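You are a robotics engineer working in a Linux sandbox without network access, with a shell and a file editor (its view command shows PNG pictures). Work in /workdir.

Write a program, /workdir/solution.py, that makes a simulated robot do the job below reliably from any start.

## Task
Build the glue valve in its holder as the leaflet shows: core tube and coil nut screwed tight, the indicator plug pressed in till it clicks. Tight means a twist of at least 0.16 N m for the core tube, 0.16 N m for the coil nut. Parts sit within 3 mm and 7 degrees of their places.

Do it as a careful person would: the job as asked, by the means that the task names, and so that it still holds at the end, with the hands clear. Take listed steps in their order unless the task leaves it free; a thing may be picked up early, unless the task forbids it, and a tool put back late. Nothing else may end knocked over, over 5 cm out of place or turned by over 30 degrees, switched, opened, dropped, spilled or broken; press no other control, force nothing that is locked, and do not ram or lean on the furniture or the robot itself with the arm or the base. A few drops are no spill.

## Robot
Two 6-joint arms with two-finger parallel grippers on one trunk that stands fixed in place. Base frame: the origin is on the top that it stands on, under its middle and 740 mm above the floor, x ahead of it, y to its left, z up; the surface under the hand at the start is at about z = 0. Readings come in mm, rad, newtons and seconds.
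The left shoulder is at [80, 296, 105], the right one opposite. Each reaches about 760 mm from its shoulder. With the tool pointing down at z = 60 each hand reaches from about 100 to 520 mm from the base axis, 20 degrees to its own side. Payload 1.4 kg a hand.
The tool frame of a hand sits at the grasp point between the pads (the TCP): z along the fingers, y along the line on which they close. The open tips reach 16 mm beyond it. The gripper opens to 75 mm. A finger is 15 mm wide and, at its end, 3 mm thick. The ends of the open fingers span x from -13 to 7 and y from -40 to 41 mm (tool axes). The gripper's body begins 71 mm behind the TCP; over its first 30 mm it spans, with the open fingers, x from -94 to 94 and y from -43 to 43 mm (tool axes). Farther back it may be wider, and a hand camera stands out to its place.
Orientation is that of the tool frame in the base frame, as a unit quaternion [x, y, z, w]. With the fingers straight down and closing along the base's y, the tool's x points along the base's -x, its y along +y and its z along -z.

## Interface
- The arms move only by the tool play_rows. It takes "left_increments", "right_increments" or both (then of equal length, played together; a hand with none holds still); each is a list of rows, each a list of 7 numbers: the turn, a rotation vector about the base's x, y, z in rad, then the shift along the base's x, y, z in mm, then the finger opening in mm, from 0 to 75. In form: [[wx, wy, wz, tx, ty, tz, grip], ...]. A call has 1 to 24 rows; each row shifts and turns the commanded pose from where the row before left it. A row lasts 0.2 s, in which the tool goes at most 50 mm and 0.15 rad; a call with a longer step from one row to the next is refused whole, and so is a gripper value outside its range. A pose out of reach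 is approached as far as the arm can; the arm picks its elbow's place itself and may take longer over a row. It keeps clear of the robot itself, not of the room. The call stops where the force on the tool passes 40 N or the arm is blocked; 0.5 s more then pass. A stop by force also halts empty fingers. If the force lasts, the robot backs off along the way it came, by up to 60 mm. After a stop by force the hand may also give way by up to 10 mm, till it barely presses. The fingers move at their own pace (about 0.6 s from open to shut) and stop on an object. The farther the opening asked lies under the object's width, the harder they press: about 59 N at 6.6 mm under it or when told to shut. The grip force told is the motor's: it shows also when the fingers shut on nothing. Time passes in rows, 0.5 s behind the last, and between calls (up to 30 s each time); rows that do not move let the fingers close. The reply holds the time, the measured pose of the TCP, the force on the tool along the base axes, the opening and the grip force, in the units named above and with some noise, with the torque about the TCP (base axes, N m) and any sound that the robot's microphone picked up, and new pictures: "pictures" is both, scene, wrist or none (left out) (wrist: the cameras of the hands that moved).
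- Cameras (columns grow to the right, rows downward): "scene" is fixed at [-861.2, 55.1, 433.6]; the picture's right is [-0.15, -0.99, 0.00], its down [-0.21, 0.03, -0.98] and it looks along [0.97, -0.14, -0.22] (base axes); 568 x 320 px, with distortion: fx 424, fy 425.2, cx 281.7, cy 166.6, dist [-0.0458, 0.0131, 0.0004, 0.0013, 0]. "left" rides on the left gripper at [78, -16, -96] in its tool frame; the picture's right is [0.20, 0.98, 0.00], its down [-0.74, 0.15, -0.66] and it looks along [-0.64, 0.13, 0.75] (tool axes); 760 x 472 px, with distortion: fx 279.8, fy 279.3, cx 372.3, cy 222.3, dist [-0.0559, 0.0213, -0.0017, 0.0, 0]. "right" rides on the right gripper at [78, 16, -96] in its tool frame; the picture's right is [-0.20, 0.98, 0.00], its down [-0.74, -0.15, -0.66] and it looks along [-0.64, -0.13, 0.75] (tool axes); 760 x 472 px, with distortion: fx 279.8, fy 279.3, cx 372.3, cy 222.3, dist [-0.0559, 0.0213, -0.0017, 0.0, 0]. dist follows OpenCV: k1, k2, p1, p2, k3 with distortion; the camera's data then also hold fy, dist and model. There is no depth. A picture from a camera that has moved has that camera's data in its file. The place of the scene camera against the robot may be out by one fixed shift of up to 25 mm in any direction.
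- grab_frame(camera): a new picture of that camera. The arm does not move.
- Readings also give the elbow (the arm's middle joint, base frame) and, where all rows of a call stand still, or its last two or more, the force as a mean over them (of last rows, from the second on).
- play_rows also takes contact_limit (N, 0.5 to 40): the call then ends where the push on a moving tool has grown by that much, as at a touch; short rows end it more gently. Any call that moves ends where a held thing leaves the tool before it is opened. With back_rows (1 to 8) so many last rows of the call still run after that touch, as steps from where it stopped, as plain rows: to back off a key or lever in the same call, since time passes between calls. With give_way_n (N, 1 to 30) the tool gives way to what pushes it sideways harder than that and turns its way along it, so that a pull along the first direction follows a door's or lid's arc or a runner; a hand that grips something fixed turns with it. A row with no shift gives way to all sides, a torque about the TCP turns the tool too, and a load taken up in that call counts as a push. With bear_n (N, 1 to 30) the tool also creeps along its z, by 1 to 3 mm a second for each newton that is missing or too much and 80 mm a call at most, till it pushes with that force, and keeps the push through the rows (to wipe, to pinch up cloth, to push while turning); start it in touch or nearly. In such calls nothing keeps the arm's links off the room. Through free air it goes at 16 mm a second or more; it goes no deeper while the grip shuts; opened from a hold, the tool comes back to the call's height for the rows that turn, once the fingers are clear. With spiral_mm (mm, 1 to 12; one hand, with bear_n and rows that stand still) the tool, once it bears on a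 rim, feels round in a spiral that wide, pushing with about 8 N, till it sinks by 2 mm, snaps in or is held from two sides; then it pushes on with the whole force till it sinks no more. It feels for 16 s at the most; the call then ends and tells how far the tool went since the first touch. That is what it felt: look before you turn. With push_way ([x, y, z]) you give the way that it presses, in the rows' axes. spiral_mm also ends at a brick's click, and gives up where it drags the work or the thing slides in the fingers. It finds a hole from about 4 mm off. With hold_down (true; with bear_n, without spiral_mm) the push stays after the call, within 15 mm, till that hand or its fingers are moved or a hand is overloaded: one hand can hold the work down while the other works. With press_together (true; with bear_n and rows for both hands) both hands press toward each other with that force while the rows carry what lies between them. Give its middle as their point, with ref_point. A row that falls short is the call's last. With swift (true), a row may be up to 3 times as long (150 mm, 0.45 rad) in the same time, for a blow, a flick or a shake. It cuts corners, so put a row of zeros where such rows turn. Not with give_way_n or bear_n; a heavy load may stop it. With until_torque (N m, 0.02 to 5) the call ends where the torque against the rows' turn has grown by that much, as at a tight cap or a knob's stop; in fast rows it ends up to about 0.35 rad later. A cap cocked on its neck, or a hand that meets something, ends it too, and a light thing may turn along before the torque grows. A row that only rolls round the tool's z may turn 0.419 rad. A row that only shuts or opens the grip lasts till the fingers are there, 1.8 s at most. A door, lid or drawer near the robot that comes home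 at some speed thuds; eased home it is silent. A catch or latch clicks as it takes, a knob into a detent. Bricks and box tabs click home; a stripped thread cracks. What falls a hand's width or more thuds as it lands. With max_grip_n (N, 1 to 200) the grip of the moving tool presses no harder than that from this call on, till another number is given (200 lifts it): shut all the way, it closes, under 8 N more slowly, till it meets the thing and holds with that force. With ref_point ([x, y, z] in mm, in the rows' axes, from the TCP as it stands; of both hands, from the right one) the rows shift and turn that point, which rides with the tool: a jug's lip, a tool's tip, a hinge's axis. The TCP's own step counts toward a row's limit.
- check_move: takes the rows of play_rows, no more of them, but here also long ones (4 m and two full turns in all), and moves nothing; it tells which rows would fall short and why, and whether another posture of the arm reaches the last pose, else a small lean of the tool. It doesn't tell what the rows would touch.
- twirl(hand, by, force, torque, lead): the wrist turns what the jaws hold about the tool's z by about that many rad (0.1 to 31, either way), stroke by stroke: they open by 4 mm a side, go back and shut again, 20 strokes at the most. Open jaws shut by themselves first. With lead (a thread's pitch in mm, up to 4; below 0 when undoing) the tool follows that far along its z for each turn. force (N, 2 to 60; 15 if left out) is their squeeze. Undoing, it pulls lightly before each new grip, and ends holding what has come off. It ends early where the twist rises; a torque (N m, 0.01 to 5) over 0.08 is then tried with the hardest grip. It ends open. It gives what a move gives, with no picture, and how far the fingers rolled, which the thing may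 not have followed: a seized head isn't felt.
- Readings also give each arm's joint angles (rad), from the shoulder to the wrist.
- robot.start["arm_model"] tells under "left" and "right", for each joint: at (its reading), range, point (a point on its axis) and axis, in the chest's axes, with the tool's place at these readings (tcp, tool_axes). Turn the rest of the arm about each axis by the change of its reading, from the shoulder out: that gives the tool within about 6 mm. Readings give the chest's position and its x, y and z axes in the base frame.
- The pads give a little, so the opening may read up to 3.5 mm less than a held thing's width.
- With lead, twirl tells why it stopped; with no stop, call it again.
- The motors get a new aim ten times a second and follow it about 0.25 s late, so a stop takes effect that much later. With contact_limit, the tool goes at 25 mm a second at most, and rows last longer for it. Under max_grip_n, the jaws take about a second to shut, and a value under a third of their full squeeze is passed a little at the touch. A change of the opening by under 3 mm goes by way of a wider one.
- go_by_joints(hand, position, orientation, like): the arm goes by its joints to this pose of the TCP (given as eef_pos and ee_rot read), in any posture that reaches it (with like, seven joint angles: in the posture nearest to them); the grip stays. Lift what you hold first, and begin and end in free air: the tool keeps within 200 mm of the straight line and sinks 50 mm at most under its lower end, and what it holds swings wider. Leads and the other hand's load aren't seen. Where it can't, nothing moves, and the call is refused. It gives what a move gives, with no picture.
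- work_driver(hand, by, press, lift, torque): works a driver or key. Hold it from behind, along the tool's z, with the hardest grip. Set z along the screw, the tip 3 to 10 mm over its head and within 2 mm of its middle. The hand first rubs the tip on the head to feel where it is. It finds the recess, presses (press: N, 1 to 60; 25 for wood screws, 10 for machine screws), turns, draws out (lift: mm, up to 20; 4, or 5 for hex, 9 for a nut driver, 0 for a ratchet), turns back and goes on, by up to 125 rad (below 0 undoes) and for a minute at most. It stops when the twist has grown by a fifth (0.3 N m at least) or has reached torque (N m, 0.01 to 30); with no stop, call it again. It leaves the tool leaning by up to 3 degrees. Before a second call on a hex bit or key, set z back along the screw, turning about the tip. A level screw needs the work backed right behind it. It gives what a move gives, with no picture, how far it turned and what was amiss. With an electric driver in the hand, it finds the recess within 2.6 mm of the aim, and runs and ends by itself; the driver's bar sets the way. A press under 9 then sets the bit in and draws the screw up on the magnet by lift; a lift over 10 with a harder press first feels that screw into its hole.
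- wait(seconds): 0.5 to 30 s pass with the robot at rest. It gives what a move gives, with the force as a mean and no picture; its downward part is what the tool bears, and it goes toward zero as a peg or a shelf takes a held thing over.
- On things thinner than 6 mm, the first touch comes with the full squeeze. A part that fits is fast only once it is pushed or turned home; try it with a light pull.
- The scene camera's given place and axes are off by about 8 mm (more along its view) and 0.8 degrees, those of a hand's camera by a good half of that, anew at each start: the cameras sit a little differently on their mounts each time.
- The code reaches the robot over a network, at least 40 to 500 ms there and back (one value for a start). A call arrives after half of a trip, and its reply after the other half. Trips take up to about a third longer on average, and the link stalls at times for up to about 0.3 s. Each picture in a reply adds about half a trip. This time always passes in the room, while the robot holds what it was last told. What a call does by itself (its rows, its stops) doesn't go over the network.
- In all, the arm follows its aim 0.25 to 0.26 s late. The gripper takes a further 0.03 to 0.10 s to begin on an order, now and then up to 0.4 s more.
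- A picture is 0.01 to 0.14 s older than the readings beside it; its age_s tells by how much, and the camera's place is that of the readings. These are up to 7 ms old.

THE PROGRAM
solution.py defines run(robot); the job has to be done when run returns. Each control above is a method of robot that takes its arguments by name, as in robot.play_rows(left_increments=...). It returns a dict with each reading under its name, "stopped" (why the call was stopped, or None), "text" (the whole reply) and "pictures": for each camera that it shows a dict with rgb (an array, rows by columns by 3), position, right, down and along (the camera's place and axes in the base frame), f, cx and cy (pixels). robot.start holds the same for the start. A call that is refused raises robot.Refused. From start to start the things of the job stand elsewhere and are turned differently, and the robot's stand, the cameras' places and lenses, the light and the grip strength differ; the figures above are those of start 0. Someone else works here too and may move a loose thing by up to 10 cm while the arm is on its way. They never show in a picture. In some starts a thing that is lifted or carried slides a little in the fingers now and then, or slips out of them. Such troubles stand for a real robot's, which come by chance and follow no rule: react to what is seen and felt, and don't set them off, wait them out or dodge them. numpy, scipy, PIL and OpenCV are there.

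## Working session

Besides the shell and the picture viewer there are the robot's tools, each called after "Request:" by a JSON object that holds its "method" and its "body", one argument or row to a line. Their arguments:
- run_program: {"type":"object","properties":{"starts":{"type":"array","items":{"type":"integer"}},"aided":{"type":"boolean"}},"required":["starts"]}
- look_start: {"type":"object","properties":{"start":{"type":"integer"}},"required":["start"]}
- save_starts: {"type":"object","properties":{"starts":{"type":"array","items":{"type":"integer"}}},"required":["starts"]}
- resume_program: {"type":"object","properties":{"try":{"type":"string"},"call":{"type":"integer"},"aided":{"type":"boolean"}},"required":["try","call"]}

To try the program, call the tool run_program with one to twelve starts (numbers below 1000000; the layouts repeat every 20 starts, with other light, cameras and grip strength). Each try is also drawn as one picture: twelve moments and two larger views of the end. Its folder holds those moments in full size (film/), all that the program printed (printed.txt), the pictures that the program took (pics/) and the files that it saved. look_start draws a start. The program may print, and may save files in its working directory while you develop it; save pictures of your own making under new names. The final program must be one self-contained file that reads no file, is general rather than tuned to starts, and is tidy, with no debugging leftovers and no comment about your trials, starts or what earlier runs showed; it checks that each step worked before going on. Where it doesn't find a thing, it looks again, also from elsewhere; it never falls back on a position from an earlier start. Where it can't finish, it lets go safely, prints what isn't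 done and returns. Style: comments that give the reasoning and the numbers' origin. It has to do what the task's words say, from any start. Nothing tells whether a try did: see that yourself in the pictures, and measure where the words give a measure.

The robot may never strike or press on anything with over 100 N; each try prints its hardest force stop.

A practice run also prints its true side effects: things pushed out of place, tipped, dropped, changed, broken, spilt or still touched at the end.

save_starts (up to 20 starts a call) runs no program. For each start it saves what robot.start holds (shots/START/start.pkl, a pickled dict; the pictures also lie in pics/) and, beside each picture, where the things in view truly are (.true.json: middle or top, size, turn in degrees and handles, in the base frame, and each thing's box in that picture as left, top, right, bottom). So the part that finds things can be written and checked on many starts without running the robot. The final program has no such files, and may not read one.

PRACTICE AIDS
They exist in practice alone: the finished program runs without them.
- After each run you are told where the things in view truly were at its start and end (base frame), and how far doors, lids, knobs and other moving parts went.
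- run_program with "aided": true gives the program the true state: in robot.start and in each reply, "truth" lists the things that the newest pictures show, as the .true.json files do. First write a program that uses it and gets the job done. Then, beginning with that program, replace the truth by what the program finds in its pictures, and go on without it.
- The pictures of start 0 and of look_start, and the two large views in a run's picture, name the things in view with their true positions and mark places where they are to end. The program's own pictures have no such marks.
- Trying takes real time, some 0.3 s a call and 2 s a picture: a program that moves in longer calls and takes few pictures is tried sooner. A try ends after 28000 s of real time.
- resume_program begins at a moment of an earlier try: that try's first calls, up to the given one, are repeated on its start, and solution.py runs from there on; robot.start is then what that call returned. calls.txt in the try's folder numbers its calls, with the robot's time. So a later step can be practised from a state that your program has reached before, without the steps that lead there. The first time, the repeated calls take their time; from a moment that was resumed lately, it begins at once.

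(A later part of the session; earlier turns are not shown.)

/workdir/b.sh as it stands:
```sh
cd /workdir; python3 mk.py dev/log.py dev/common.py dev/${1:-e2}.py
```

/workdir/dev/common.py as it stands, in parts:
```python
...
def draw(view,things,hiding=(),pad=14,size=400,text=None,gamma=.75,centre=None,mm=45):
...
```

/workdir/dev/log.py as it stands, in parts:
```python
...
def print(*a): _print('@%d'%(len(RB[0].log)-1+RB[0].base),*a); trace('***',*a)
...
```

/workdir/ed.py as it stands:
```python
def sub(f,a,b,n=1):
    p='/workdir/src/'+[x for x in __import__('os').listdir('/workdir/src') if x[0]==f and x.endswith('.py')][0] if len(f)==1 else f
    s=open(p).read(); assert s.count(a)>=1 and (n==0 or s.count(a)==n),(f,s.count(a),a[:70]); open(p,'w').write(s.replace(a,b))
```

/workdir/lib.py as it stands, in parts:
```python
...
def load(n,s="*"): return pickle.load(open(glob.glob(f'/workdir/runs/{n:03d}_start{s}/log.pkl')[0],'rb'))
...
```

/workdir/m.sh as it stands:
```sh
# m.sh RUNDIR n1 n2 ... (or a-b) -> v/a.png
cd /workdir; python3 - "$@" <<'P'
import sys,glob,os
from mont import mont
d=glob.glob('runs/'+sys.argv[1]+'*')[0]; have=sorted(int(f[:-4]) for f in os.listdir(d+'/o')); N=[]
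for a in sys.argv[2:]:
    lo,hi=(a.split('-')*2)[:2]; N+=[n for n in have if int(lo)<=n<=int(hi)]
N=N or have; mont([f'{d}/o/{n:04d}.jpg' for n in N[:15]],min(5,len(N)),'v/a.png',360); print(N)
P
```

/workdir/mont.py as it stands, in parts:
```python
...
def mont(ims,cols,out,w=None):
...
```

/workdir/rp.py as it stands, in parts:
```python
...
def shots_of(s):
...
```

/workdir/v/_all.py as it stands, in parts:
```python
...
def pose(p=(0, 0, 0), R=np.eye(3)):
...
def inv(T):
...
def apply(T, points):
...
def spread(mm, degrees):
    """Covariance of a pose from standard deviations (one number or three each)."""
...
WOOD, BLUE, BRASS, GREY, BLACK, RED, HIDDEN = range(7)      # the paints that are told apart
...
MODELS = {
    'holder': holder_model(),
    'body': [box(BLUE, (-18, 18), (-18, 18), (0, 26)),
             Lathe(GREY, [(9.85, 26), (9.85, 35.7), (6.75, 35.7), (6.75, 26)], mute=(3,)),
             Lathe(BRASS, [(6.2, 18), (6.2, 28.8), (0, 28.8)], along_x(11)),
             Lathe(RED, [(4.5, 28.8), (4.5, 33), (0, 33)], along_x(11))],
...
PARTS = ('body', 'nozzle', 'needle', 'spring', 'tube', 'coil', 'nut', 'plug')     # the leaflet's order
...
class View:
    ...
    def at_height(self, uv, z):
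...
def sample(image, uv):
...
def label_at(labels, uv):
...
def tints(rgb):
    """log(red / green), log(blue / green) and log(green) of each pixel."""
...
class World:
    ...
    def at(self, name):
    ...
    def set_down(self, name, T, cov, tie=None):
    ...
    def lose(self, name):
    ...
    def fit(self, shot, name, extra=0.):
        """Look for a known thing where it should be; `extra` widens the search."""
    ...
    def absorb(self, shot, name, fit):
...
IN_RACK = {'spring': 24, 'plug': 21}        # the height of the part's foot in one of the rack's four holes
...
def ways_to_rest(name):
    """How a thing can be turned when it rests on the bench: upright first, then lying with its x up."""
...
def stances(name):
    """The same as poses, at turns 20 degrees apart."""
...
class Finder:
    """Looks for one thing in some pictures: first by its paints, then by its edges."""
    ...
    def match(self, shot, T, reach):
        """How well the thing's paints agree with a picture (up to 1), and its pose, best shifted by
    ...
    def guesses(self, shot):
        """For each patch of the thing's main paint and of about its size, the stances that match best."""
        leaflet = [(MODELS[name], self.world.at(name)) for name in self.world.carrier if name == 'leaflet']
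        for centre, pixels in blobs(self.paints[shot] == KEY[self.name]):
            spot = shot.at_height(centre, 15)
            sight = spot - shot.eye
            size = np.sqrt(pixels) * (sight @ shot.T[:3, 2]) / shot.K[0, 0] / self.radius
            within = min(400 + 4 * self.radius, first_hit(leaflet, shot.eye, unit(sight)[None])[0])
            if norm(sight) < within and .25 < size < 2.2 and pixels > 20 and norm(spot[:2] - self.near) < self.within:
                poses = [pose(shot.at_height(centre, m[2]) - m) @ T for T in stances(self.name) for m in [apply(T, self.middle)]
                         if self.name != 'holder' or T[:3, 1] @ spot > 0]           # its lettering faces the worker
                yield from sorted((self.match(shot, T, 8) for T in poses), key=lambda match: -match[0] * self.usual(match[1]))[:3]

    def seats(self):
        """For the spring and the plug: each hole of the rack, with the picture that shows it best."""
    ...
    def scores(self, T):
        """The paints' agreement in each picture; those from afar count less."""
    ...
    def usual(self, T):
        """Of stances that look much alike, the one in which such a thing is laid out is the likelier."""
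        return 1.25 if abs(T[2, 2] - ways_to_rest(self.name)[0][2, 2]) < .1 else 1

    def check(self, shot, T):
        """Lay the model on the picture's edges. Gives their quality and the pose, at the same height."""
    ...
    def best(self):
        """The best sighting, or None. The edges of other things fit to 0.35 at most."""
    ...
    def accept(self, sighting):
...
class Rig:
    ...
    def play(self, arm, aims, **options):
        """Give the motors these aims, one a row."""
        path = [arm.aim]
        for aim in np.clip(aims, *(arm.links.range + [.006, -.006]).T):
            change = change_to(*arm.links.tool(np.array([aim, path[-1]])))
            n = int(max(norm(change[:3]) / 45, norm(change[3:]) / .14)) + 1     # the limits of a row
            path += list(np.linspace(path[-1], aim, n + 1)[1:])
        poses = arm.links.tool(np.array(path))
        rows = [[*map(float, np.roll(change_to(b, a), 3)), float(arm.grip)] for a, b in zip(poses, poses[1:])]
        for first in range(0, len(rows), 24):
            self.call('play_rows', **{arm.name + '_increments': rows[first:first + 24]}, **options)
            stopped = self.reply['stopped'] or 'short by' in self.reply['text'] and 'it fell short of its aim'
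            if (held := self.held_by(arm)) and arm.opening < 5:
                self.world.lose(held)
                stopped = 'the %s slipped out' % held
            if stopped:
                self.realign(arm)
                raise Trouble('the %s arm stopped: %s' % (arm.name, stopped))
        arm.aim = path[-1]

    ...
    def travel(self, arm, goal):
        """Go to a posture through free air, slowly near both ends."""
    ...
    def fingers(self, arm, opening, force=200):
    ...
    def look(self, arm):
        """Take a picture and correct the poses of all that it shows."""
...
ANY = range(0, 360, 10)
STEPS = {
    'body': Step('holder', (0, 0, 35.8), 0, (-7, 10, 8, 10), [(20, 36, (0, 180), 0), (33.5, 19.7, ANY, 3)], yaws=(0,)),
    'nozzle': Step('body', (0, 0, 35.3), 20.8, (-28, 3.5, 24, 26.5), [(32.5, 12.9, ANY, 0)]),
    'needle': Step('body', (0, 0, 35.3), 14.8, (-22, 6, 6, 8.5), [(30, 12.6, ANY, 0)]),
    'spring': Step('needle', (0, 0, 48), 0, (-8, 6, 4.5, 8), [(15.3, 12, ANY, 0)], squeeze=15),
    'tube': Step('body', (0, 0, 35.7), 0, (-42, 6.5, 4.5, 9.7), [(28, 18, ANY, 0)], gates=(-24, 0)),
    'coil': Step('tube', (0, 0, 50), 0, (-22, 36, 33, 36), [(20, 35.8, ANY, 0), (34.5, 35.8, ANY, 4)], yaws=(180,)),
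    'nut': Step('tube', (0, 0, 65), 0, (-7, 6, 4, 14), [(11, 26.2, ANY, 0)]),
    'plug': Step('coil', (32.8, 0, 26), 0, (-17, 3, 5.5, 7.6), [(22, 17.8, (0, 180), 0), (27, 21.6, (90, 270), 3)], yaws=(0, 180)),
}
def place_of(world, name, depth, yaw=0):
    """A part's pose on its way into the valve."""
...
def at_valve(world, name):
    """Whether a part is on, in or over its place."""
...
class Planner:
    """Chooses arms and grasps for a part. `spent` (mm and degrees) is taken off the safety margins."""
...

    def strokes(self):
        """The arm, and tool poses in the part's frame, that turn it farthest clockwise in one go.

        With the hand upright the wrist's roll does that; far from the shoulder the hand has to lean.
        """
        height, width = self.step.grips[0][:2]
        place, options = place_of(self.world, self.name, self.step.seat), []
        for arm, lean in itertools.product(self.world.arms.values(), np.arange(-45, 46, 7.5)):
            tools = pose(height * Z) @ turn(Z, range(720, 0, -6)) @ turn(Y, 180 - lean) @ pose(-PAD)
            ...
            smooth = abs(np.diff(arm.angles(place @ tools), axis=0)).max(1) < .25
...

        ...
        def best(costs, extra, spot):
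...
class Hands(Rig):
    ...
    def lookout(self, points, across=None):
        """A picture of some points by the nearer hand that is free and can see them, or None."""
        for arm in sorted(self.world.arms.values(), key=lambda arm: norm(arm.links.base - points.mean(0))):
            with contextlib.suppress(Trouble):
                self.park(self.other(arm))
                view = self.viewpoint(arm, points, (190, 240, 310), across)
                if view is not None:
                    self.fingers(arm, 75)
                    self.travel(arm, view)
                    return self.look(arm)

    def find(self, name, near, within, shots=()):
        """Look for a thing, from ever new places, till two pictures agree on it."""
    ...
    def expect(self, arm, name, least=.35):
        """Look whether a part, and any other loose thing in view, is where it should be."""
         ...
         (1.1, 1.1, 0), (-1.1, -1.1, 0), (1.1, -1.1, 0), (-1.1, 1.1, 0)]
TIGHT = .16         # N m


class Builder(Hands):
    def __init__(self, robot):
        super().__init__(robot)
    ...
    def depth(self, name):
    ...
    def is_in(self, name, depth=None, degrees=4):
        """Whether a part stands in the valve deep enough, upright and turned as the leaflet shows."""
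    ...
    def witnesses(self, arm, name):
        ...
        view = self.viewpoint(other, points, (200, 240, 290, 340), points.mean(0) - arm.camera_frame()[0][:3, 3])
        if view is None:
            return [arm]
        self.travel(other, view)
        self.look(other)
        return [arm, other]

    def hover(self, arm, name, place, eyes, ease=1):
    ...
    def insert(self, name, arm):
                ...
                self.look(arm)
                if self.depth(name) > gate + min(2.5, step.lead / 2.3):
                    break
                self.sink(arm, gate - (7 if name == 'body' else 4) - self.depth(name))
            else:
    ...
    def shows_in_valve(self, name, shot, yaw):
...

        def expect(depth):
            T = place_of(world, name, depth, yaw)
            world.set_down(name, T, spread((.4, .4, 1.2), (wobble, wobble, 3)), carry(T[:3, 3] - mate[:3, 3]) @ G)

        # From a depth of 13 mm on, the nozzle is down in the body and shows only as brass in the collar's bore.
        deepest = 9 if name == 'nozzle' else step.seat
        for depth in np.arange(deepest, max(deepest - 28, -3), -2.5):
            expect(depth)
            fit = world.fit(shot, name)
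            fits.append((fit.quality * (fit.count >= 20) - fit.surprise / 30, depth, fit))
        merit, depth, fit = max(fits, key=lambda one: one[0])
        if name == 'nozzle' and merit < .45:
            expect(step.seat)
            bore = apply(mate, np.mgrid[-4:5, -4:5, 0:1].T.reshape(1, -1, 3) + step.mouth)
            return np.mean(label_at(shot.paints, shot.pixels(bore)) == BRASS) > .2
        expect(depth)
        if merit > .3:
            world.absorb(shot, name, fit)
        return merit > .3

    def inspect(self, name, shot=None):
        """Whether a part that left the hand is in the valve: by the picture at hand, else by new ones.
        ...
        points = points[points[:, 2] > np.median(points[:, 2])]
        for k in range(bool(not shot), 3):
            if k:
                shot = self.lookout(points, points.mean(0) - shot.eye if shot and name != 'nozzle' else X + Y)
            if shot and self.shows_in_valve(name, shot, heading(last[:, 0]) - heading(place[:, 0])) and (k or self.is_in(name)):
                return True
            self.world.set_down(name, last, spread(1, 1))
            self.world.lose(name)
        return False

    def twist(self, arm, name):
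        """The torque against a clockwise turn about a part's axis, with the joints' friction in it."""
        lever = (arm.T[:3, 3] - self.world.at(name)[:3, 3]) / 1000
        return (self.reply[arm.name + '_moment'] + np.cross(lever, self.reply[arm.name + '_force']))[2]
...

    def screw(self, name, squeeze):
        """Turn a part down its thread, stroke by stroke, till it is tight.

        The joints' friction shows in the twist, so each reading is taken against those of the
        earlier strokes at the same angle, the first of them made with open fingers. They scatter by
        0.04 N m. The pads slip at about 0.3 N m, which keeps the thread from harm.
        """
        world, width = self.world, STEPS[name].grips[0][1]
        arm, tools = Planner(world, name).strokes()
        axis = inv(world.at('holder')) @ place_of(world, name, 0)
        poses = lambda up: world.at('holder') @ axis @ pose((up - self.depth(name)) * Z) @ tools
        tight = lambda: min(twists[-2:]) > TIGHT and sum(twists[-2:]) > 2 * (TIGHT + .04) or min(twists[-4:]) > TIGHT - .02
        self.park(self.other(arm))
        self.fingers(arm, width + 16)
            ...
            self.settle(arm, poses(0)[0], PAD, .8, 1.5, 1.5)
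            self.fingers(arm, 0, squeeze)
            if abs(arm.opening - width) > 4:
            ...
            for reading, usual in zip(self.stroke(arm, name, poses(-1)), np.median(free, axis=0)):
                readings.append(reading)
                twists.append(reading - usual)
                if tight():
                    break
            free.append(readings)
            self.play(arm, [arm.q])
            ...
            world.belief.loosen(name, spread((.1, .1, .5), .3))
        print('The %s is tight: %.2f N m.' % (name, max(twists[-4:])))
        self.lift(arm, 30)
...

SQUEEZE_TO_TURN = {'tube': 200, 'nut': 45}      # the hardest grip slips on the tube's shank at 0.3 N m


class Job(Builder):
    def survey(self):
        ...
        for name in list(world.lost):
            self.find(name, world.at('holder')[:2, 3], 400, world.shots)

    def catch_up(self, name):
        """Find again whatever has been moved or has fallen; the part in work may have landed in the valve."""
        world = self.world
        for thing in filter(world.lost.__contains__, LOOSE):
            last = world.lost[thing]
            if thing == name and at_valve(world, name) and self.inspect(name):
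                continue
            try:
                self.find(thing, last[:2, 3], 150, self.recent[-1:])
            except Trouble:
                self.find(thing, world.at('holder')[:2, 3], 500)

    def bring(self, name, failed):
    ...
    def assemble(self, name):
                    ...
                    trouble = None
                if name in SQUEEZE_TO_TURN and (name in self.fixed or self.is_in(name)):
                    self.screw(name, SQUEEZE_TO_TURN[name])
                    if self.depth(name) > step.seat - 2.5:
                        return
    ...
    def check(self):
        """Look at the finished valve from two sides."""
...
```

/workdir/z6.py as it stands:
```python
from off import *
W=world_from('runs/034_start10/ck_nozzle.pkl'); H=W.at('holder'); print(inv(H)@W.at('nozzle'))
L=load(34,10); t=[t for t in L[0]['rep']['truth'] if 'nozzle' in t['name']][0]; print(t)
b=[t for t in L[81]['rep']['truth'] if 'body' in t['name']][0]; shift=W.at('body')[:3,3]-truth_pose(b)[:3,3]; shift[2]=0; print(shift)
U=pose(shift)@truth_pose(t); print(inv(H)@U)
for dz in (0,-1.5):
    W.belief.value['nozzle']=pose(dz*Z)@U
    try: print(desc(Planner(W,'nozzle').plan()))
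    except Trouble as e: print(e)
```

```bash
cd /workdir; grep final runs/034_start*/trace.txt | sed 's/np.float64//g'; awk '/CHECKPOINT tube/{f=1} /stroke/{f=0} f' runs/034_start3/trace.txt | cut -c1-200; awk '/CHECKPOINT plug/{f=1} f' runs/034_start8/trace.txt | cut -c1-200
```

```text
runs/034_start0/trace.txt:final ('body', (11.1), (-1.4)) ('coil', (35.7), (-0.5)) ('nut', (14.1), (61.4)) ('plug', (7.8), (-1.3))
runs/034_start3/trace.txt:final ('body', (10.8), (1.2)) ('coil', (35.4), (-3.0)) ('nut', (13.9), (80.2)) ('plug', (9.0), (3.6))
runs/034_start6/trace.txt:final ('body', (10.6), (-1.3)) ('coil', (35.8), (-7.2)) ('nut', (14.2), (85.2)) ('plug', (8.4), (3.2))
runs/034_start8/trace.txt:final ('body', (11.0), (-0.2)) ('coil', (35.6), (0.1)) ('nut', (14.1), (89.9)) ('plug', (8.3), (1.2))
runs/034_start9/trace.txt:final ('body', (11.1), (-1.4)) ('coil', (35.5), (-9.3)) ('nut', (13.8), (39.9)) ('plug', (7.9), (-0.3))
CHECKPOINT tube 279
plan tube 4.4 right lean 15.0 at [ 428. -170.   -0.] None
285 r expect tube hol=0.87/0.2 tub=0.42/0.6 |  z -0.1 tilt 0.0 | true [420, -169, 33] foot 0 tilt 0 yaw -98
288 r expect tube hol=0.60/0.4 tub=0.43/1.4 |  z -0.1 tilt 0.0 | true [420, -169, 33] foot 0 tilt 0 yaw -98
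294 r expect tube hol=0.65/0.7 tub=0.48/1.1 |  z -0.1 tilt 0.0 | true [420, -169, 33] foot 0 tilt 0 yaw -98
296 r take tube hol=0.62/0.7 tub=0.44/0.9 |  z -0.2 tilt 0.3 | true [420, -169, 33] foot 0 tilt 0 yaw -98
298 r expect tube hol=0.63/0.9 tub=0.42/1.0 |  z 29.0 tilt 0.6 | true [419, -170, 62] foot 29 tilt 0 yaw -98
301 r expect tube hol=0.51/1.2 tub=0.42/1.1 bod=0.47/1.3 | xy [-3.77 -0.05] depth -45.0 sd [0.5  0.44 0.48] z 105.9 tilt 0.1 | true [326, -15, 137] foot 104 tilt 0 yaw -69
*** tube: no free way for the left arm
303 r recover tube hol=0.53/1.0 tub=0.41/1.2 bod=0.49/0.6 | xy [-2.64 -1.14] depth -68.4 sd [0.53 0.47 0.48] z 129.3 tilt 0.2 | true [325, -16, 160] foot 128 tilt 1 yaw -69
307 r put_down tube hol=0.62/1.2 tub=0.48/1.1 |  z 10.8 tilt 0.4 | true [298, -305, 42] foot 9 tilt 0 yaw -112
309 r put_down tube hol=0.69/0.5 tub=0.37/0.7 |  z 1.0 tilt 0.8 | true [297, -305, 33] foot 0 tilt 1 yaw -112
313 r put_down tube hol=0.66/0.4 tub=0.50/0.7 |  z 0.4 tilt 1.0 | true [297, -305, 33] foot 0 tilt 0 yaw -112
find tube 1 (np.float64(0.25), np.int64(1), array([ 305., -306.,   32.]), np.float64(1.0)) ([297.0, -305.0, 33.0], 0)
317 lookout (no tube)
lookout [ 306. -306.   27.] ('right', array([ 266., -463.,  129.]))
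find tube 2 (np.float64(0.36), np.int64(2), array([ 307., -306.,   32.]), np.float64(1.0)) ([297.0, -305.0, 33.0], 0)
plan tube 4.2 right lean -15.0 at [ 306. -306.    0.] None
321 r expect tube hol=0.49/1.2 tub=0.53/0.7 |  z 0.0 tilt 0.0 | true [297, -305, 33] foot 0 tilt 0 yaw -112
326 r expect tube hol=0.49/1.0 tub=0.51/0.5 |  z 0.0 tilt 0.0 | true [297, -305, 33] foot 0 tilt 0 yaw -112
329 r expect tube hol=0.49/0.5 tub=0.45/0.5 |  z 0.0 tilt 0.0 | true [297, -305, 33] foot 0 tilt 0 yaw -112
331 r take tube hol=0.49/0.6 tub=0.47/1.7 |  z 0.1 tilt 0.2 | true [297, -305, 33] foot 0 tilt 0 yaw -112
333 r expect tube hol=0.50/1.2 tub=0.47/0.7 |  z 29.0 tilt 0.5 | true [301, -305, 61] foot 29 tilt 1 yaw -112
337 r expect tube hol=0.74/1.5 tub=0.56/0.7 bod=0.46/0.5 | xy [-0.59 -3.37] depth -45.4 sd [0.39 0.37 0.51] z 106.2 tilt 1.1 | true [321, -18, 139] foot 106 tilt 2 yaw 0
348 r hover tube hol=0.60/1.5 tub=0.52/0.6 bod=0.48/0.2 | xy [0.16 0.35] depth -27.0 sd [0.31 0.3  0.49] z 87.8 tilt 0.4 | true [325, -20, 121] foot 88 tilt 1 yaw -2
350 r insert tube hol=0.63/1.2 tub=0.54/0.7 bod=0.48/0.6 | xy [0.7  1.07] depth -23.8 sd [0.29 0.27 0.47] z 84.6 tilt 0.4 | true [326, -20, 118] foot 85 tilt 1 yaw -2
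356 r hover tube hol=0.63/1.7 tub=0.53/0.6 bod=0.50/0.4 | xy [0.36 0.09] depth -26.5 sd [0.28 0.27 0.47] z 87.3 tilt 0.4 | true [325, -20, 120] foot 87 tilt 1 yaw -1
360 r hover tube hol=0.63/1.1 tub=0.54/0.6 bod=0.46/0.3 | xy [-0.02 -0.05] depth -27.6 sd [0.27 0.26 0.45] z 88.5 tilt 0.5 | true [325, -20, 121] foot 89 tilt 1 yaw -1
362 r insert tube hol=0.66/1.1 tub=0.56/0.6 bod=0.50/0.4 | xy [0.98 0.74] depth -23.7 sd [0.25 0.24 0.44] z 84.5 tilt 1.0 | true [326, -20, 117] foot 84 tilt 1 yaw -1
367 r hover tube hol=0.65/1.6 tub=0.53/0.5 bod=0.45/0.6 | xy [-0.52  0.75] depth -27.6 sd [0.25 0.25 0.44] z 88.5 tilt 0.4 | true [326, -19, 121] foot 88 tilt 1 yaw 0
369 r insert tube hol=0.66/1.1 tub=0.57/0.5 bod=0.50/0.3 | xy [0.25 1.82] depth -23.9 sd [0.24 0.23 0.43] z 84.8 tilt 1.0 | true [327, -19, 118] foot 85 tilt 1 yaw 0
375 r hover tube hol=0.62/1.5 tub=0.55/0.6 bod=0.46/0.3 | xy [ 0.25 -0.65] depth -27.4 sd [0.24 0.24 0.43] z 88.3 tilt 0.9 | true [324, -20, 121] foot 88 tilt 1 yaw 0
377 r insert tube hol=0.64/2.3 tub=0.58/0.7 bod=0.49/0.9 | xy [ 1.   -1.27] depth -15.4 sd [0.21 0.21 0.41] z 76.2 tilt 1.4 | true [324, -20, 109] foot 76 tilt 1 yaw 0
385 r hover tube hol=0.59/1.7 tub=0.59/0.5 bod=0.46/0.3 | xy [0.27 0.47] depth -2.7 sd [0.19 0.19 0.41] z 63.5 tilt 0.5 | true [325, -20, 96] foot 63 tilt 1 yaw 0
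390 r hover tube hol=0.60/1.2 tub=0.58/0.6 bod=0.46/0.4 | xy [-0.37  0.12] depth -2.8 sd [0.19 0.18 0.4 ] z 63.7 tilt 0.4 | true [325, -20, 96] foot 64 tilt 1 yaw 1
392 r insert tube hol=0.62/1.1 tub=0.55/0.5 bod=0.37/0.5 | xy [ 0.12 -0.41] depth 5.5 sd [0.17 0.17 0.38] z 55.3 tilt 1.0 | true [325, -19, 88] foot 55 tilt 1 yaw 1
394 r insert tube hol=0.59/1.8 tub=0.56/0.4 bod=0.37/0.8 | xy [ 0.33 -0.73] depth 5.5 sd [0.17 0.17 0.38] z 55.4 tilt 0.3 | true [324, -20, 88] foot 55 tilt 1 yaw 0
398 bring (no tube)
402 r reach tube hol=0.47/0.7 bod=0.31/0.8 tub=0.57/1.1 | xy [ 0.23 -0.14] depth 6.3 sd [0.27 0.25 0.51] z 54.6 tilt 0.4 | true [325, -20, 88] foot 55 tilt 0 yaw 0
405 r reach tube hol=0.47/1.0 bod=0.32/1.0 tub=0.58/0.7 | xy [ 0.26 -0.16] depth 6.2 sd [0.25 0.22 0.42] z 54.6 tilt 0.4 | true [325, -20, 88] foot 55 tilt 0 yaw 0
409 r reach tube hol=0.47/1.0 bod=0.35/1.5 tub=0.58/1.4 | xy [ 0.19 -0.13] depth 6.1 sd [0.24 0.2  0.34] z 54.7 tilt 0.3 | true [325, -20, 88] foot 55 tilt 0 yaw 0
CHECKPOINT plug 752
plan plug 4.3 left lean 0.0 at [454. 344.  21.] None
756 l expect plug hol=0.69/0.9 plu=0.71/0.9 |  z 21.3 tilt 0.1 | true [463, 340, 39] foot 21 tilt 0 yaw -53
759 l expect plug hol=0.69/1.1 plu=0.64/0.9 |  z 21.3 tilt 0.1 | true [463, 340, 39] foot 21 tilt 0 yaw -53
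764 l expect plug hol=0.71/1.1 plu=0.63/0.6 |  z 21.3 tilt 0.1 | true [463, 340, 39] foot 21 tilt 0 yaw -53
770 l take plug hol=0.70/0.6 plu=0.61/0.7 |  z 21.3 tilt 0.2 | true [463, 339, 39] foot 21 tilt 0 yaw -53
772 l expect plug hol=0.70/0.8 plu=0.55/0.8 |  z 51.2 tilt 0.2 | true [463, 339, 68] foot 51 tilt 0 yaw -53
775 l expect plug hol=0.67/0.5 plu=0.48/0.8 coi=0.47/1.4 | xy [-0.98 -3.4 ] depth -18.5 sd [0.27 0.46 0.59] z 110.5 tilt 0.9 | true [372, 164, 128] foot 110 tilt 1 yaw -91
783 l hover plug hol=0.67/0.5 plu=0.49/1.0 coi=0.40/0.6 | xy [-0.34  0.35] depth -3.3 sd [0.24 0.45 0.6 ] z 95.3 tilt 0.4 | true [375, 163, 112] foot 95 tilt 1 yaw -90
785 l insert plug hol=0.66/1.2 plu=0.52/0.8 coi=0.55/1.1 | xy [-0.58 -0.06] depth 5.5 sd [0.22 0.42 0.57] z 86.5 tilt 1.2 | true [375, 163, 103] foot 86 tilt 1 yaw -90
*** plug: it does not click
793 l recover plug hol=0.65/0.9 plu=0.51/0.9 coi=0.41/1.7 | xy [-0.79  0.29] depth -21.5 sd [0.24 0.44 0.62] z 113.4 tilt 0.6 | true [376, 163, 130] foot 112 tilt 1 yaw -90
797 l put_down plug hol=0.55/1.1 plu=0.51/0.4 |  z 11.2 tilt 0.2 | true [283, 291, 28] foot 10 tilt 0 yaw 11
799 l put_down plug hol=0.55/1.7 plu=0.53/0.5 |  z 0.6 tilt 0.6 | true [284, 291, 18] foot 0 tilt 1 yaw 12
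803 l put_down plug hol=0.57/0.8 plu=0.51/0.4 |  z 0.9 tilt 0.3 | true [283, 291, 18] foot 0 tilt 0 yaw 12
find plug 1 (np.float64(0.27), np.int64(1), array([274., 294.,  18.]), np.float64(1.0)) ([283.0, 291.0, 18.0], 0)
807 lookout (no plug)
lookout [274. 294.  18.] ('left', array([173., 471., 146.]))
find plug 2 (np.float64(0.65), np.int64(2), array([275., 294.,  18.]), np.float64(1.0)) ([283.0, 291.0, 18.0], 0)
plan plug 5.3 left lean -30.0 at [274. 293.   0.] None
811 l expect plug hol=0.61/1.2 plu=0.50/0.6 |  z 0.0 tilt 0.0 | true [283, 291, 18] foot 0 tilt 0 yaw 12
814 l expect plug hol=0.61/1.5 plu=0.41/1.3 |  z 0.0 tilt 0.0 | true [283, 291, 18] foot 0 tilt 0 yaw 12
817 l expect plug hol=0.61/2.6 plu=0.49/1.0 |  z 0.0 tilt 0.0 | true [283, 291, 18] foot 0 tilt 0 yaw 12
821 l take plug hol=0.60/1.1 plu=0.52/0.5 |  z 0.0 tilt 0.3 | true [283, 291, 18] foot 0 tilt 0 yaw 14
823 l expect plug hol=0.61/1.0 plu=0.54/0.6 |  z 30.3 tilt 0.6 | true [286, 291, 47] foot 29 tilt 1 yaw 14
826 l expect plug hol=0.83/0.9 plu=0.70/0.9 coi=0.51/1.4 | xy [-0.06 -1.96] depth -18.6 sd [0.29 0.29 0.6 ] z 110.6 tilt 0.5 | true [373, 163, 128] foot 110 tilt 1 yaw 91
833 l hover plug hol=0.81/0.8 plu=0.65/0.9 coi=0.57/1.2 | xy [0.09 0.23] depth -3.4 sd [0.27 0.24 0.61] z 95.4 tilt 0.1 | true [375, 163, 113] foot 95 tilt 0 yaw 89
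835 l insert plug hol=0.77/2.4 plu=0.66/0.7 coi=0.47/1.0 | xy [0.27 0.09] depth 7.8 sd [0.26 0.23 0.59] z 84.1 tilt 2.1 | true [376, 163, 102] foot 84 tilt 3 yaw 89
*** ! play_rows None ['heard: snap']
841 bring (no plug)
*** ok plug 841 83.0 0
CHECKPOINT check 841
846 l lookout plug hol=0.56/1.3 coi=0.58/1.4 plu=0.62/0.5 | xy [-1.08 -0.52] depth 8.0 sd [1.51 0.53 0.65] z 84.6 tilt 0.6 | true [375, 162, 101] foot 83 tilt 0 yaw 90
lookout [366. 140.  74.] ('left', array([150., 198., 157.]))
850 l lookout plug hol=0.60/0.6 plu=0.56/0.6 coi=0.60/1.4 | xy [-0.99 -0.2 ] depth 8.3 sd [0.48 0.43 0.4 ] z 84.4 tilt 1.0 | true [375, 162, 101] foot 83 tilt 0 yaw 90
lookout [366. 140.  74.] ('left', array([321., 305., 242.]))
*** The valve is built.
final ('body', np.float64(11.0), np.float64(-0.2)) ('coil', np.float64(35.6), np.float64(0.1)) ('nut', np.float64(14.1), np.float64(89.9)) ('plug', np.float64(8.3), np.float64(1.2))
*** bod 26/0/-91 noz 14/0/-175 nee 38/1/131 spr 78/1/-95 tub 52/0/111 coi 66/0/-91 nut 103/0/-163 plu 83/0/90
*** real 2026 cpu 93 sim 1507.1
```

```bash
cd /workdir; cat > z7.py <<'P'
from rp import *
for run,s in ((34,8),(34,9),(34,6),(34,0),(34,3),(33,4)):
    L=load(run,s); print('start',s)
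    for n,e in enumerate(L):
        if 'bear_n' in e['args'] or n+1<len(L) and 'bear_n' in L[n+1]['args']:
            r=e['rep']; h='right' if 'right_increments' in e['args'] else 'left'
            print('  ',n,h[0],e['args'].get('bear_n'),np.array(r[h+'_force']),np.array(r[h+'_moment']),r[h+'_opening'],np.array(r[h+'_eef_pos']),r['time_s'],'snap' in r['text'])
print(load(34,8)[790]['rep']['text'][:700])
P
python3 z7.py; ./m.sh 034_start8 783-793 833-841
```

```text
start 8
   785 l None [0.9 0.6 0.4] [ 0.01  0.04 -0.04] 17.2 [374.  155.3 116.8] 1378.0 False
   786 l 4 [0.8 0.4 6. ] [-0.23 -0.01 -0.01] 17.4 [374.1 155.7 115.3] 1380.8 False
   787 l 5 [ 1.9 -1.3  6. ] [-0.2   0.05  0.02] 17.4 [374.1 155.7 115.3] 1383.2 False
   788 l 7 [ 1.9 -1.4  8.4] [-0.21  0.06  0.02] 17.4 [374.2 155.8 115.1] 1385.5 False
   789 l 9 [ 0.9 -1.6  9.5] [-0.25  0.05 -0.02] 17.4 [374.3 155.9 114.8] 1387.9 False
   790 l 11 [ 1.3 -1.2 10.8] [-0.24  0.06 -0.03] 17.4 [374.5 156.1 114.3] 1390.2 False
   835 l None [-1.2 -0.3  0.4] [-0.03  0.02 -0.03] 17.4 [375.  168.5 115. ] 1472.8 False
   836 l 4 [-0.1  2.1  5.4] [ 0.05  0.02 -0.01] 17.4 [375.5 168.6 113.2] 1475.6 True
start 9
   876 r None [-0.3  0.1  2.2] [-0.02  0.02 -0.04] 17.3 [ 385.6 -141.1  112.9] 1447.7 False
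   877 r 4 [0.2 0.  5.8] [-0.08 -0.04  0.03] 17.3 [ 385.9 -141.2  111.9] 1450.4 True
start 6
   775 r None [-1.5 -0.5  0.7] [-0.01  0.    0.01] 17.2 [ 360.5 -105.   117.9] 1306.0 False
   776 r 4 [-1.8  1.2  5.8] [-0.02 -0.01  0.  ] 17.2 [ 360.9 -104.2  116.1] 1308.8 True
start 0
   829 r None [ 0.6 -0.5  0.1] [-0.05 -0.02  0.  ] 17.2 [ 364.8 -120.4  113.8] 1504.3 False
   830 r 4 [-0.3  1.6  5.4] [ 0.03 -0.04  0.01] 17.2 [ 365.4 -120.6  111.9] 1507.3 True
start 3
   941 l None [ 0.7 -0.4  1.1] [ 0.   -0.01  0.  ] 17.5 [327.   20.  115.9] 1458.2 False
   942 l 4 [0.8 0.2 5.2] [-0.17 -0.03 -0.04] 17.5 [326.7  19.7 113.5] 1460.7 True
start 4
   1168 l None [-0.1  0.4  0.6] [0.02 0.05 0.01] 17.2 [375.  -32.1 119.1] 2064.0 False
   1169 l 4 [-1.   1.1  3.8] [-0.06  0.07 -0.05] 17.2 [374.8 -32.2 115.3] 2066.9 True
time_s: 1390.2
left_eef_pos: [374.5, 156.1, 114.3]
left_ee_rot: [0.707, 0.707, 0.007, 0.017]
left_force: [1.3, -1.2, 10.8]
left_mean force: [1.14, -1.2, 10.59]
left_moment: [-0.24, 0.06, -0.03]
left_opening: 17.4
left_grasp_force: 26.8
left_joint angles: [0.541, 0.33, 0.0, 1.48, 1.297, 1.576, -1.03]
left_elbow: [149.9, 245.8, 355.0]
right_eef_pos: [245.3, -332.1, 157.9]
right_ee_rot: [0.134, 0.99, 0.0, 0.041]
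right_force: [-0.3, -1.3, 0.0]
right_mean force: [-0.13, 0.02, 0.09]
right_moment: [0.04, -0.01, 0.0]
right_opening: 75.0
right_grasp_force: 0.0
right_joint angles: [-0.194, -0.22, 0.0, 1.878, 1.401, 1.566, 0.075]
right_elbow: [23.1, -292.8, 363.0]
left joints allow a turn about the too
[783, 785, 793, 833, 835, 841]
```

View /workdir/v/a.png

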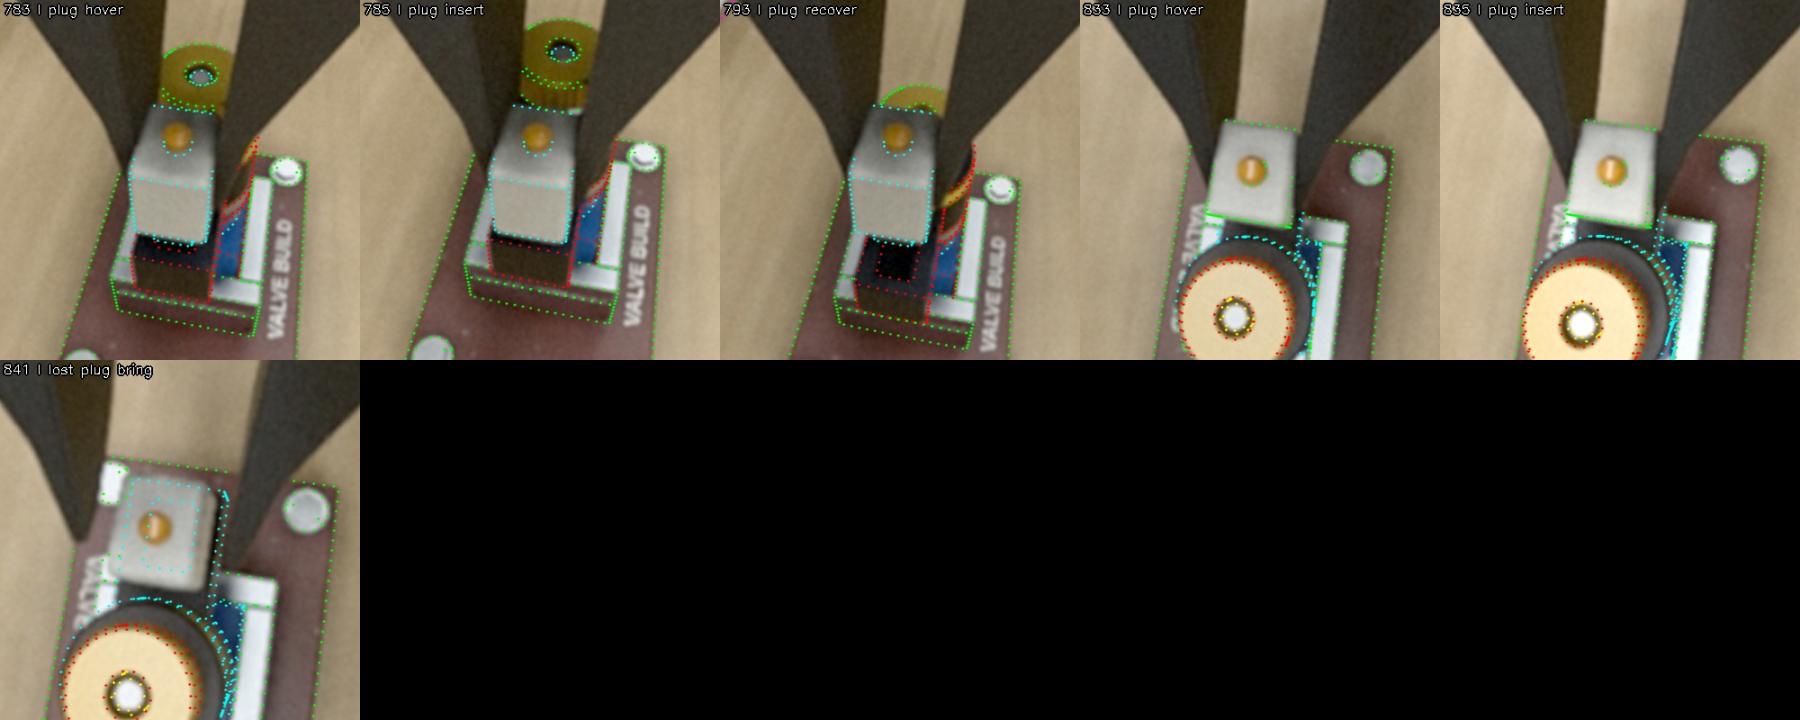

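```bash
cd /workdir; python3 - <<'P'
from ed import sub
# plug clearance at the full depth; more holds
sub('k', "0, (-17, 3, 5.5, 7.6), ", "0, (-17, 8, 5.5, 7.6), ")
sub('k', "[(32.5, 12.9, ANY, 0)]", "[(33.2, 12.9, ANY, 0), (25.5, 12.9, ANY, 2), (13, 7.2, ANY, 4)]")
sub('k', "[(30, 12.6, ANY, 0)]", "[(30, 12.6, ANY, 0), (20, 12.6, ANY, 3)]")
sub('k', "[(15.3, 12, ANY, 0)]", "[(15.3, 12, ANY, 0), (8, 12, ANY, 3)]")
sub('k', "[(11, 26.2, ANY, 0)]", "[(11, 26.2, ANY, 0), (7, 26.2, ANY, 3)]")
sub('j', "arm.opening < 5:", "arm.opening < 3:")
sub('k', '''    def strokes(self):
''', '''    def strokes(self, height, width):
''')
sub('k', '''        height, width = self.step.grips[0][:2]
''', '')
sub('n', '''SQUEEZE_TO_TURN = {'tube': 200, 'nut': 45}      # the hardest grip slips on the tube's shank at 0.3 N m


''', '')
sub('n', '''                if name in SQUEEZE_TO_TURN and (name in self.fixed or self.is_in(name)):
                    self.screw(name, SQUEEZE_TO_TURN[name])
''', '''                if name in THREADED and (name in self.fixed or self.is_in(name)):
                    self.screw(name, *THREADED[name])
''')
sub('m', '''TIGHT = .16         # N m
''', '''TIGHT = .16         # N m
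# Height of the pads and width of the knurled ring, and the twist to aim for. The nut's twist goes
# through the tube: were it the greater, the tube would turn on and take the coil along.
THREADED = {'tube': (10.5, 30, .45), 'nut': (11, 26.2, .25)}
''')
sub('m', '''    def screw(self, name, squeeze):
''', '''    def screw(self, name, height, width, aim):
''')
sub('m', '''        earlier strokes at the same angle, the first of them made with open fingers. They scatter by
        0.04 N m. The pads slip at about 0.3 N m, which keeps the thread from harm.
        """
        world, width = self.world, STEPS[name].grips[0][1]
        arm, tools = Planner(world, name).strokes()
''', '''        earlier strokes at the same angle, the first of them made with open fingers. They scatter by
        0.03 N m, so a high one is read three times. It is also tight if the pads slip above the limit.
        """
        world = self.world
        arm, tools = Planner(world, name).strokes(height, width)
''')
sub('m', '''        tight = lambda: min(twists[-2:]) > TIGHT and sum(twists[-2:]) > 2 * (TIGHT + .04) or min(twists[-4:]) > TIGHT - .02
''', '''        tight = lambda: twists[-1] > aim or min(twists[-5:]) > TIGHT + .02
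''')
sub('m', "self.fingers(arm, 0, squeeze)", "self.fingers(arm, 0, 45)")
sub('m', '''                readings.append(reading)
                twists.append(reading - usual)
''', '''                readings.append(reading)
                if reading - usual > TIGHT:
                    reading = np.mean([reading] + [self.twist(arm, name, again=True) for _ in range(2)])
                twists.append(reading - usual)
''')
sub('m', '''    def twist(self, arm, name):
        """The torque against a clockwise turn about a part's axis, with the joints' friction in it."""
''', '''    def twist(self, arm, name, again=False):
        """The torque against a clockwise turn about a part's axis, with the joints' friction in it."""
        if again:
            self.play(arm, [arm.aim])
''')
sub('m', "max(twists[-4:])", "max(twists[-5:])")
# witness that cannot get there
sub('m', '''        if view is None:
            return [arm]
        self.travel(other, view)
        self.look(other)
        return [arm, other]
''', '''        with contextlib.suppress(Trouble):
            if view is not None:
                self.travel(other, view)
                self.look(other)
                return [arm, other]
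        return [arm]
''')
# nozzle
sub('m', '''                if self.depth(name) > gate + min(2.5, step.lead / 2.3):
                    break
''', '''                # A nozzle that is held low stops on the fingertips at once; its shank is in, so it is let go.
                if self.depth(name) > gate + min(2.5, step.lead / 2.3) or name == 'nozzle' and k > 2:
                    break
''')
sub('m', '''        # From a depth of 13 mm on, the nozzle is down in the body and shows only as brass in the collar's bore.
        deepest = 9 if name == 'nozzle' else step.seat
''', '''        deepest = 8 if name == 'nozzle' else step.seat          # from 13 mm on, the collar hides the nozzle
''')
sub('m', '''        if name == 'nozzle' and merit < .45:
            expect(step.seat)
            bore = apply(mate, np.mgrid[-4:5, -4:5, 0:1].T.reshape(1, -1, 3) + step.mouth)
            return np.mean(label_at(shot.paints, shot.pixels(bore)) == BRASS) > .2
        expect(depth)
        if merit > .3:
            world.absorb(shot, name, fit)
        return merit > .3
''', '''        expect(depth)
        if name == 'nozzle':
            merit *= np.mean(label_at(shot.paints, shot.pixels(apply(fit.T, SPECK + 32 * Z)[None])) == BRASS) > .6
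        if merit > .3:
            world.absorb(shot, name, fit)
        return merit > .3

    def nozzle_is_down(self):
        """Seen from above, the empty bore is blue: log(blue / red) is 1.4 or more over the wood's. With brass in it, under 0.6."""
        bore = apply(self.world.at('body'), SPECK + 28 * Z)
        if not (shot := self.lookout(bore)):
            return False
        pixels = shot.pixels(apply(self.world.at('body'), SPECK + 31 * Z)[None])
        red, blue, _ = np.median(sample(tints(shot.rgb), pixels)[0], axis=0) - shot.arm.wood
        if blue - red < .9:
            self.world.set_down('nozzle', place_of(self.world, 'nozzle', STEPS['nozzle'].seat), spread(.5, 1))
        return blue - red < .9
''')
sub('m', '''        for k in range(bool(not shot), 3):
            if k:
                shot = self.lookout(points, points.mean(0) - shot.eye if shot and name != 'nozzle' else X + Y)
''', '''        for k in range(bool(not shot), 2 if name == 'nozzle' else 3):
            if k:
                shot = self.lookout(points, points.mean(0) - shot.eye if shot else X + Y)
''')
sub('m', '''            self.world.lose(name)
        return False
''', '''            self.world.lose(name)
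        return name == 'nozzle' and self.nozzle_is_down()
''')
sub('m', '''TIGHT = .16 ''', '''SPECK = np.mgrid[-3:4, -3:4, 0:1].T.reshape(-1, 3)      # points of a level square, 6 mm wide
TIGHT = .16 ''')
# finder: on the plate, and the rack's parts
sub('h', '''                poses = [pose(shot.at_height(centre, m[2]) - m) @ T for T in stances(self.name) for m in [apply(T, self.middle)]
                         if self.name != 'holder' or T[:3, 1] @ spot > 0]           # its lettering faces the worker
                yield from sorted((self.match(shot, T, 8) for T in poses), key=lambda match: -match[0] * self.usual(match[1]))[:3]
''', '''                on_plate = self.name in PARTS and (abs(apply(inv(self.world.at('holder')), spot)[:2]) < (62, 44)).all()
                for floor in (0, 8)[:1 + on_plate]:
                    poses = [pose(shot.at_height(centre, m[2] + floor) - m) @ T for T in stances(self.name) for m in [apply(T, self.middle)]
                             if self.name != 'holder' or T[:3, 1] @ spot > 0]       # its lettering faces the worker
                    yield from sorted((self.match(shot, T, 8) for T in poses), key=lambda match: -match[0] * self.usual(match[1]))[:3]
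''')
sub('h', '''        return 1.25 if abs(T[2, 2] - ways_to_rest(self.name)[0][2, 2]) < .1 else 1
''', '''        as_laid_out = abs(T[2, 2] - ways_to_rest(self.name)[0][2, 2]) < .1 and T[2, 3] > IN_RACK.get(self.name, 0) - 5
        return 1.25 if as_laid_out else 1
''')
sub('n', '''            self.find(name, world.at('holder')[:2, 3], 400, world.shots)
''', '''            self.find_anywhere(name, world.at('rack') if name in IN_RACK else None, world.shots)
''')
sub('n', '''            last = world.lost[thing]
            if thing == name and at_valve(world, name) and self.inspect(name):
                continue
            try:
                self.find(thing, last[:2, 3], 150, self.recent[-1:])
            except Trouble:
                self.find(thing, world.at('holder')[:2, 3], 500)
''', '''            if not (thing == name and at_valve(world, name) and self.inspect(name)):
                self.find_anywhere(thing, world.lost[thing], self.recent)
''')
sub('n', '''    def catch_up(self, name):
''', '''    def find_anywhere(self, name, likely, shots):
        """Look first within 150 mm of a likely place, if there is one."""
        with contextlib.suppress(Trouble):
            if likely is not None:
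                return self.find(name, likely[:2, 3], 150, shots)
        self.find(name, self.world.at('holder')[:2, 3], 450, shots)

    def catch_up(self, name):
''')
P
./b.sh; python3 z6.py; cat > z8.py <<'P'
from rp import *
s=19; W,shots,TR=shots_of(s); W.shots=shots
for n in ['holder','rack']:
    F=Finder(W,n,shots,*(((300,0),600) if n=='holder' else (W.at('holder')[:2,3],450))); F.accept(F.best())
F=Finder(W,'plug',shots,W.at('holder')[:2,3],450); ims=[]
print(TR['plug'],TR['rack'],W.at('rack'))
for T,shot in F.seats():
    q,U=F.check(shot,T); print(T[:3,3],q,F.scores(T),F.scores(U)); ims.append(draw(shot,[(MODELS['plug'],U),(MODELS['rack'],W.at('rack'))]))
mont(ims,4,'v/a.png')
P
python3 z8.py
```

```text
2165 lines
[[ -0.01   0.73  -0.69 -39.46]
 [  0.01   0.69   0.73  -3.33]
 [  1.     0.    -0.01  13.92]
 [  0.     0.     0.     1.  ]]
{'name': 'brass nozzle', 'centre': [384.0, 81.0, 15.0], 'size': [13.0, 13.0, 34.0], 'yaw': 133.0, 'tilt': 90, 'foot_top_z': [8.0, 21.0]}
[-8.72  4.9   0.  ]
[[ -0.74   0.    -0.67 -39.11]
 [ -0.67  -0.     0.74  -2.62]
 [ -0.     1.     0.    15.  ]
 [  0.     0.     0.     1.  ]]
16.6 l lean 98 h 25.0 w 13 -> [194.  13.] z0
18.8 l lean -68 h 14.3 w 7 -> [ 219. -102.] z0
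{'name': 'indicator plug', 'centre': [476.0, 164.0, 39.0], 'size': [22.0, 18.0, 35.0], 'yaw': -68.0, 'tilt': 0, 'foot_top_z': [21.0, 56.0]} {'name': 'valve parts block', 'centre': [451.0, 225.0, 15.0], 'size': [180.0, 52.0, 30.0], 'yaw': -68.0, 'tilt': 0, 'foot_top_z': [0.0, 30.0]} [[  0.34   0.94   0.   465.44]
 [ -0.94   0.34   0.   213.44]
 [  0.     0.     1.     0.  ]
 [  0.     0.     0.     1.  ]]
[442.96 275.49  21.  ] 0.0 [-0.03 -0.05 -0.04 -0.06 -0.05 -0.03 -0.08 -0.09 -0.13 -0.06 -0.05 -0.06] [-0.03 -0.05 -0.04 -0.06 -0.05 -0.03 -0.08 -0.09 -0.13 -0.06 -0.05 -0.06]
[457.95 234.12  21.  ] 0.0 [-0.03 -0.06 -0.06 -0.06 -0.05 -0.03 -0.09 -0.08 -0.11 -0.06 -0.05 -0.08] [-0.03 -0.06 -0.06 -0.06 -0.05 -0.03 -0.09 -0.08 -0.11 -0.06 -0.05 -0.08]
[472.93 192.75  21.  ] 0.28958240902017374 [-0.03 -0.02 -0.02 -0.   -0.01 -0.03  0.02 -0.04 -0.02 -0.04  0.07  0.08] [-0.03 -0.02 -0.03 -0.02 -0.01 -0.03 -0.02 -0.05 -0.03 -0.06  0.07  0.05]
[487.92 151.38  21.  ] 0.506336875620114 [-0.03 -0.04  0.06  0.06  0.08 -0.03  0.06 -0.01  0.02  0.07  0.09  0.15] [-0.03 -0.04  0.06  0.07  0.08 -0.03  0.04 -0.    0.01  0.04  0.07  0.16]
```

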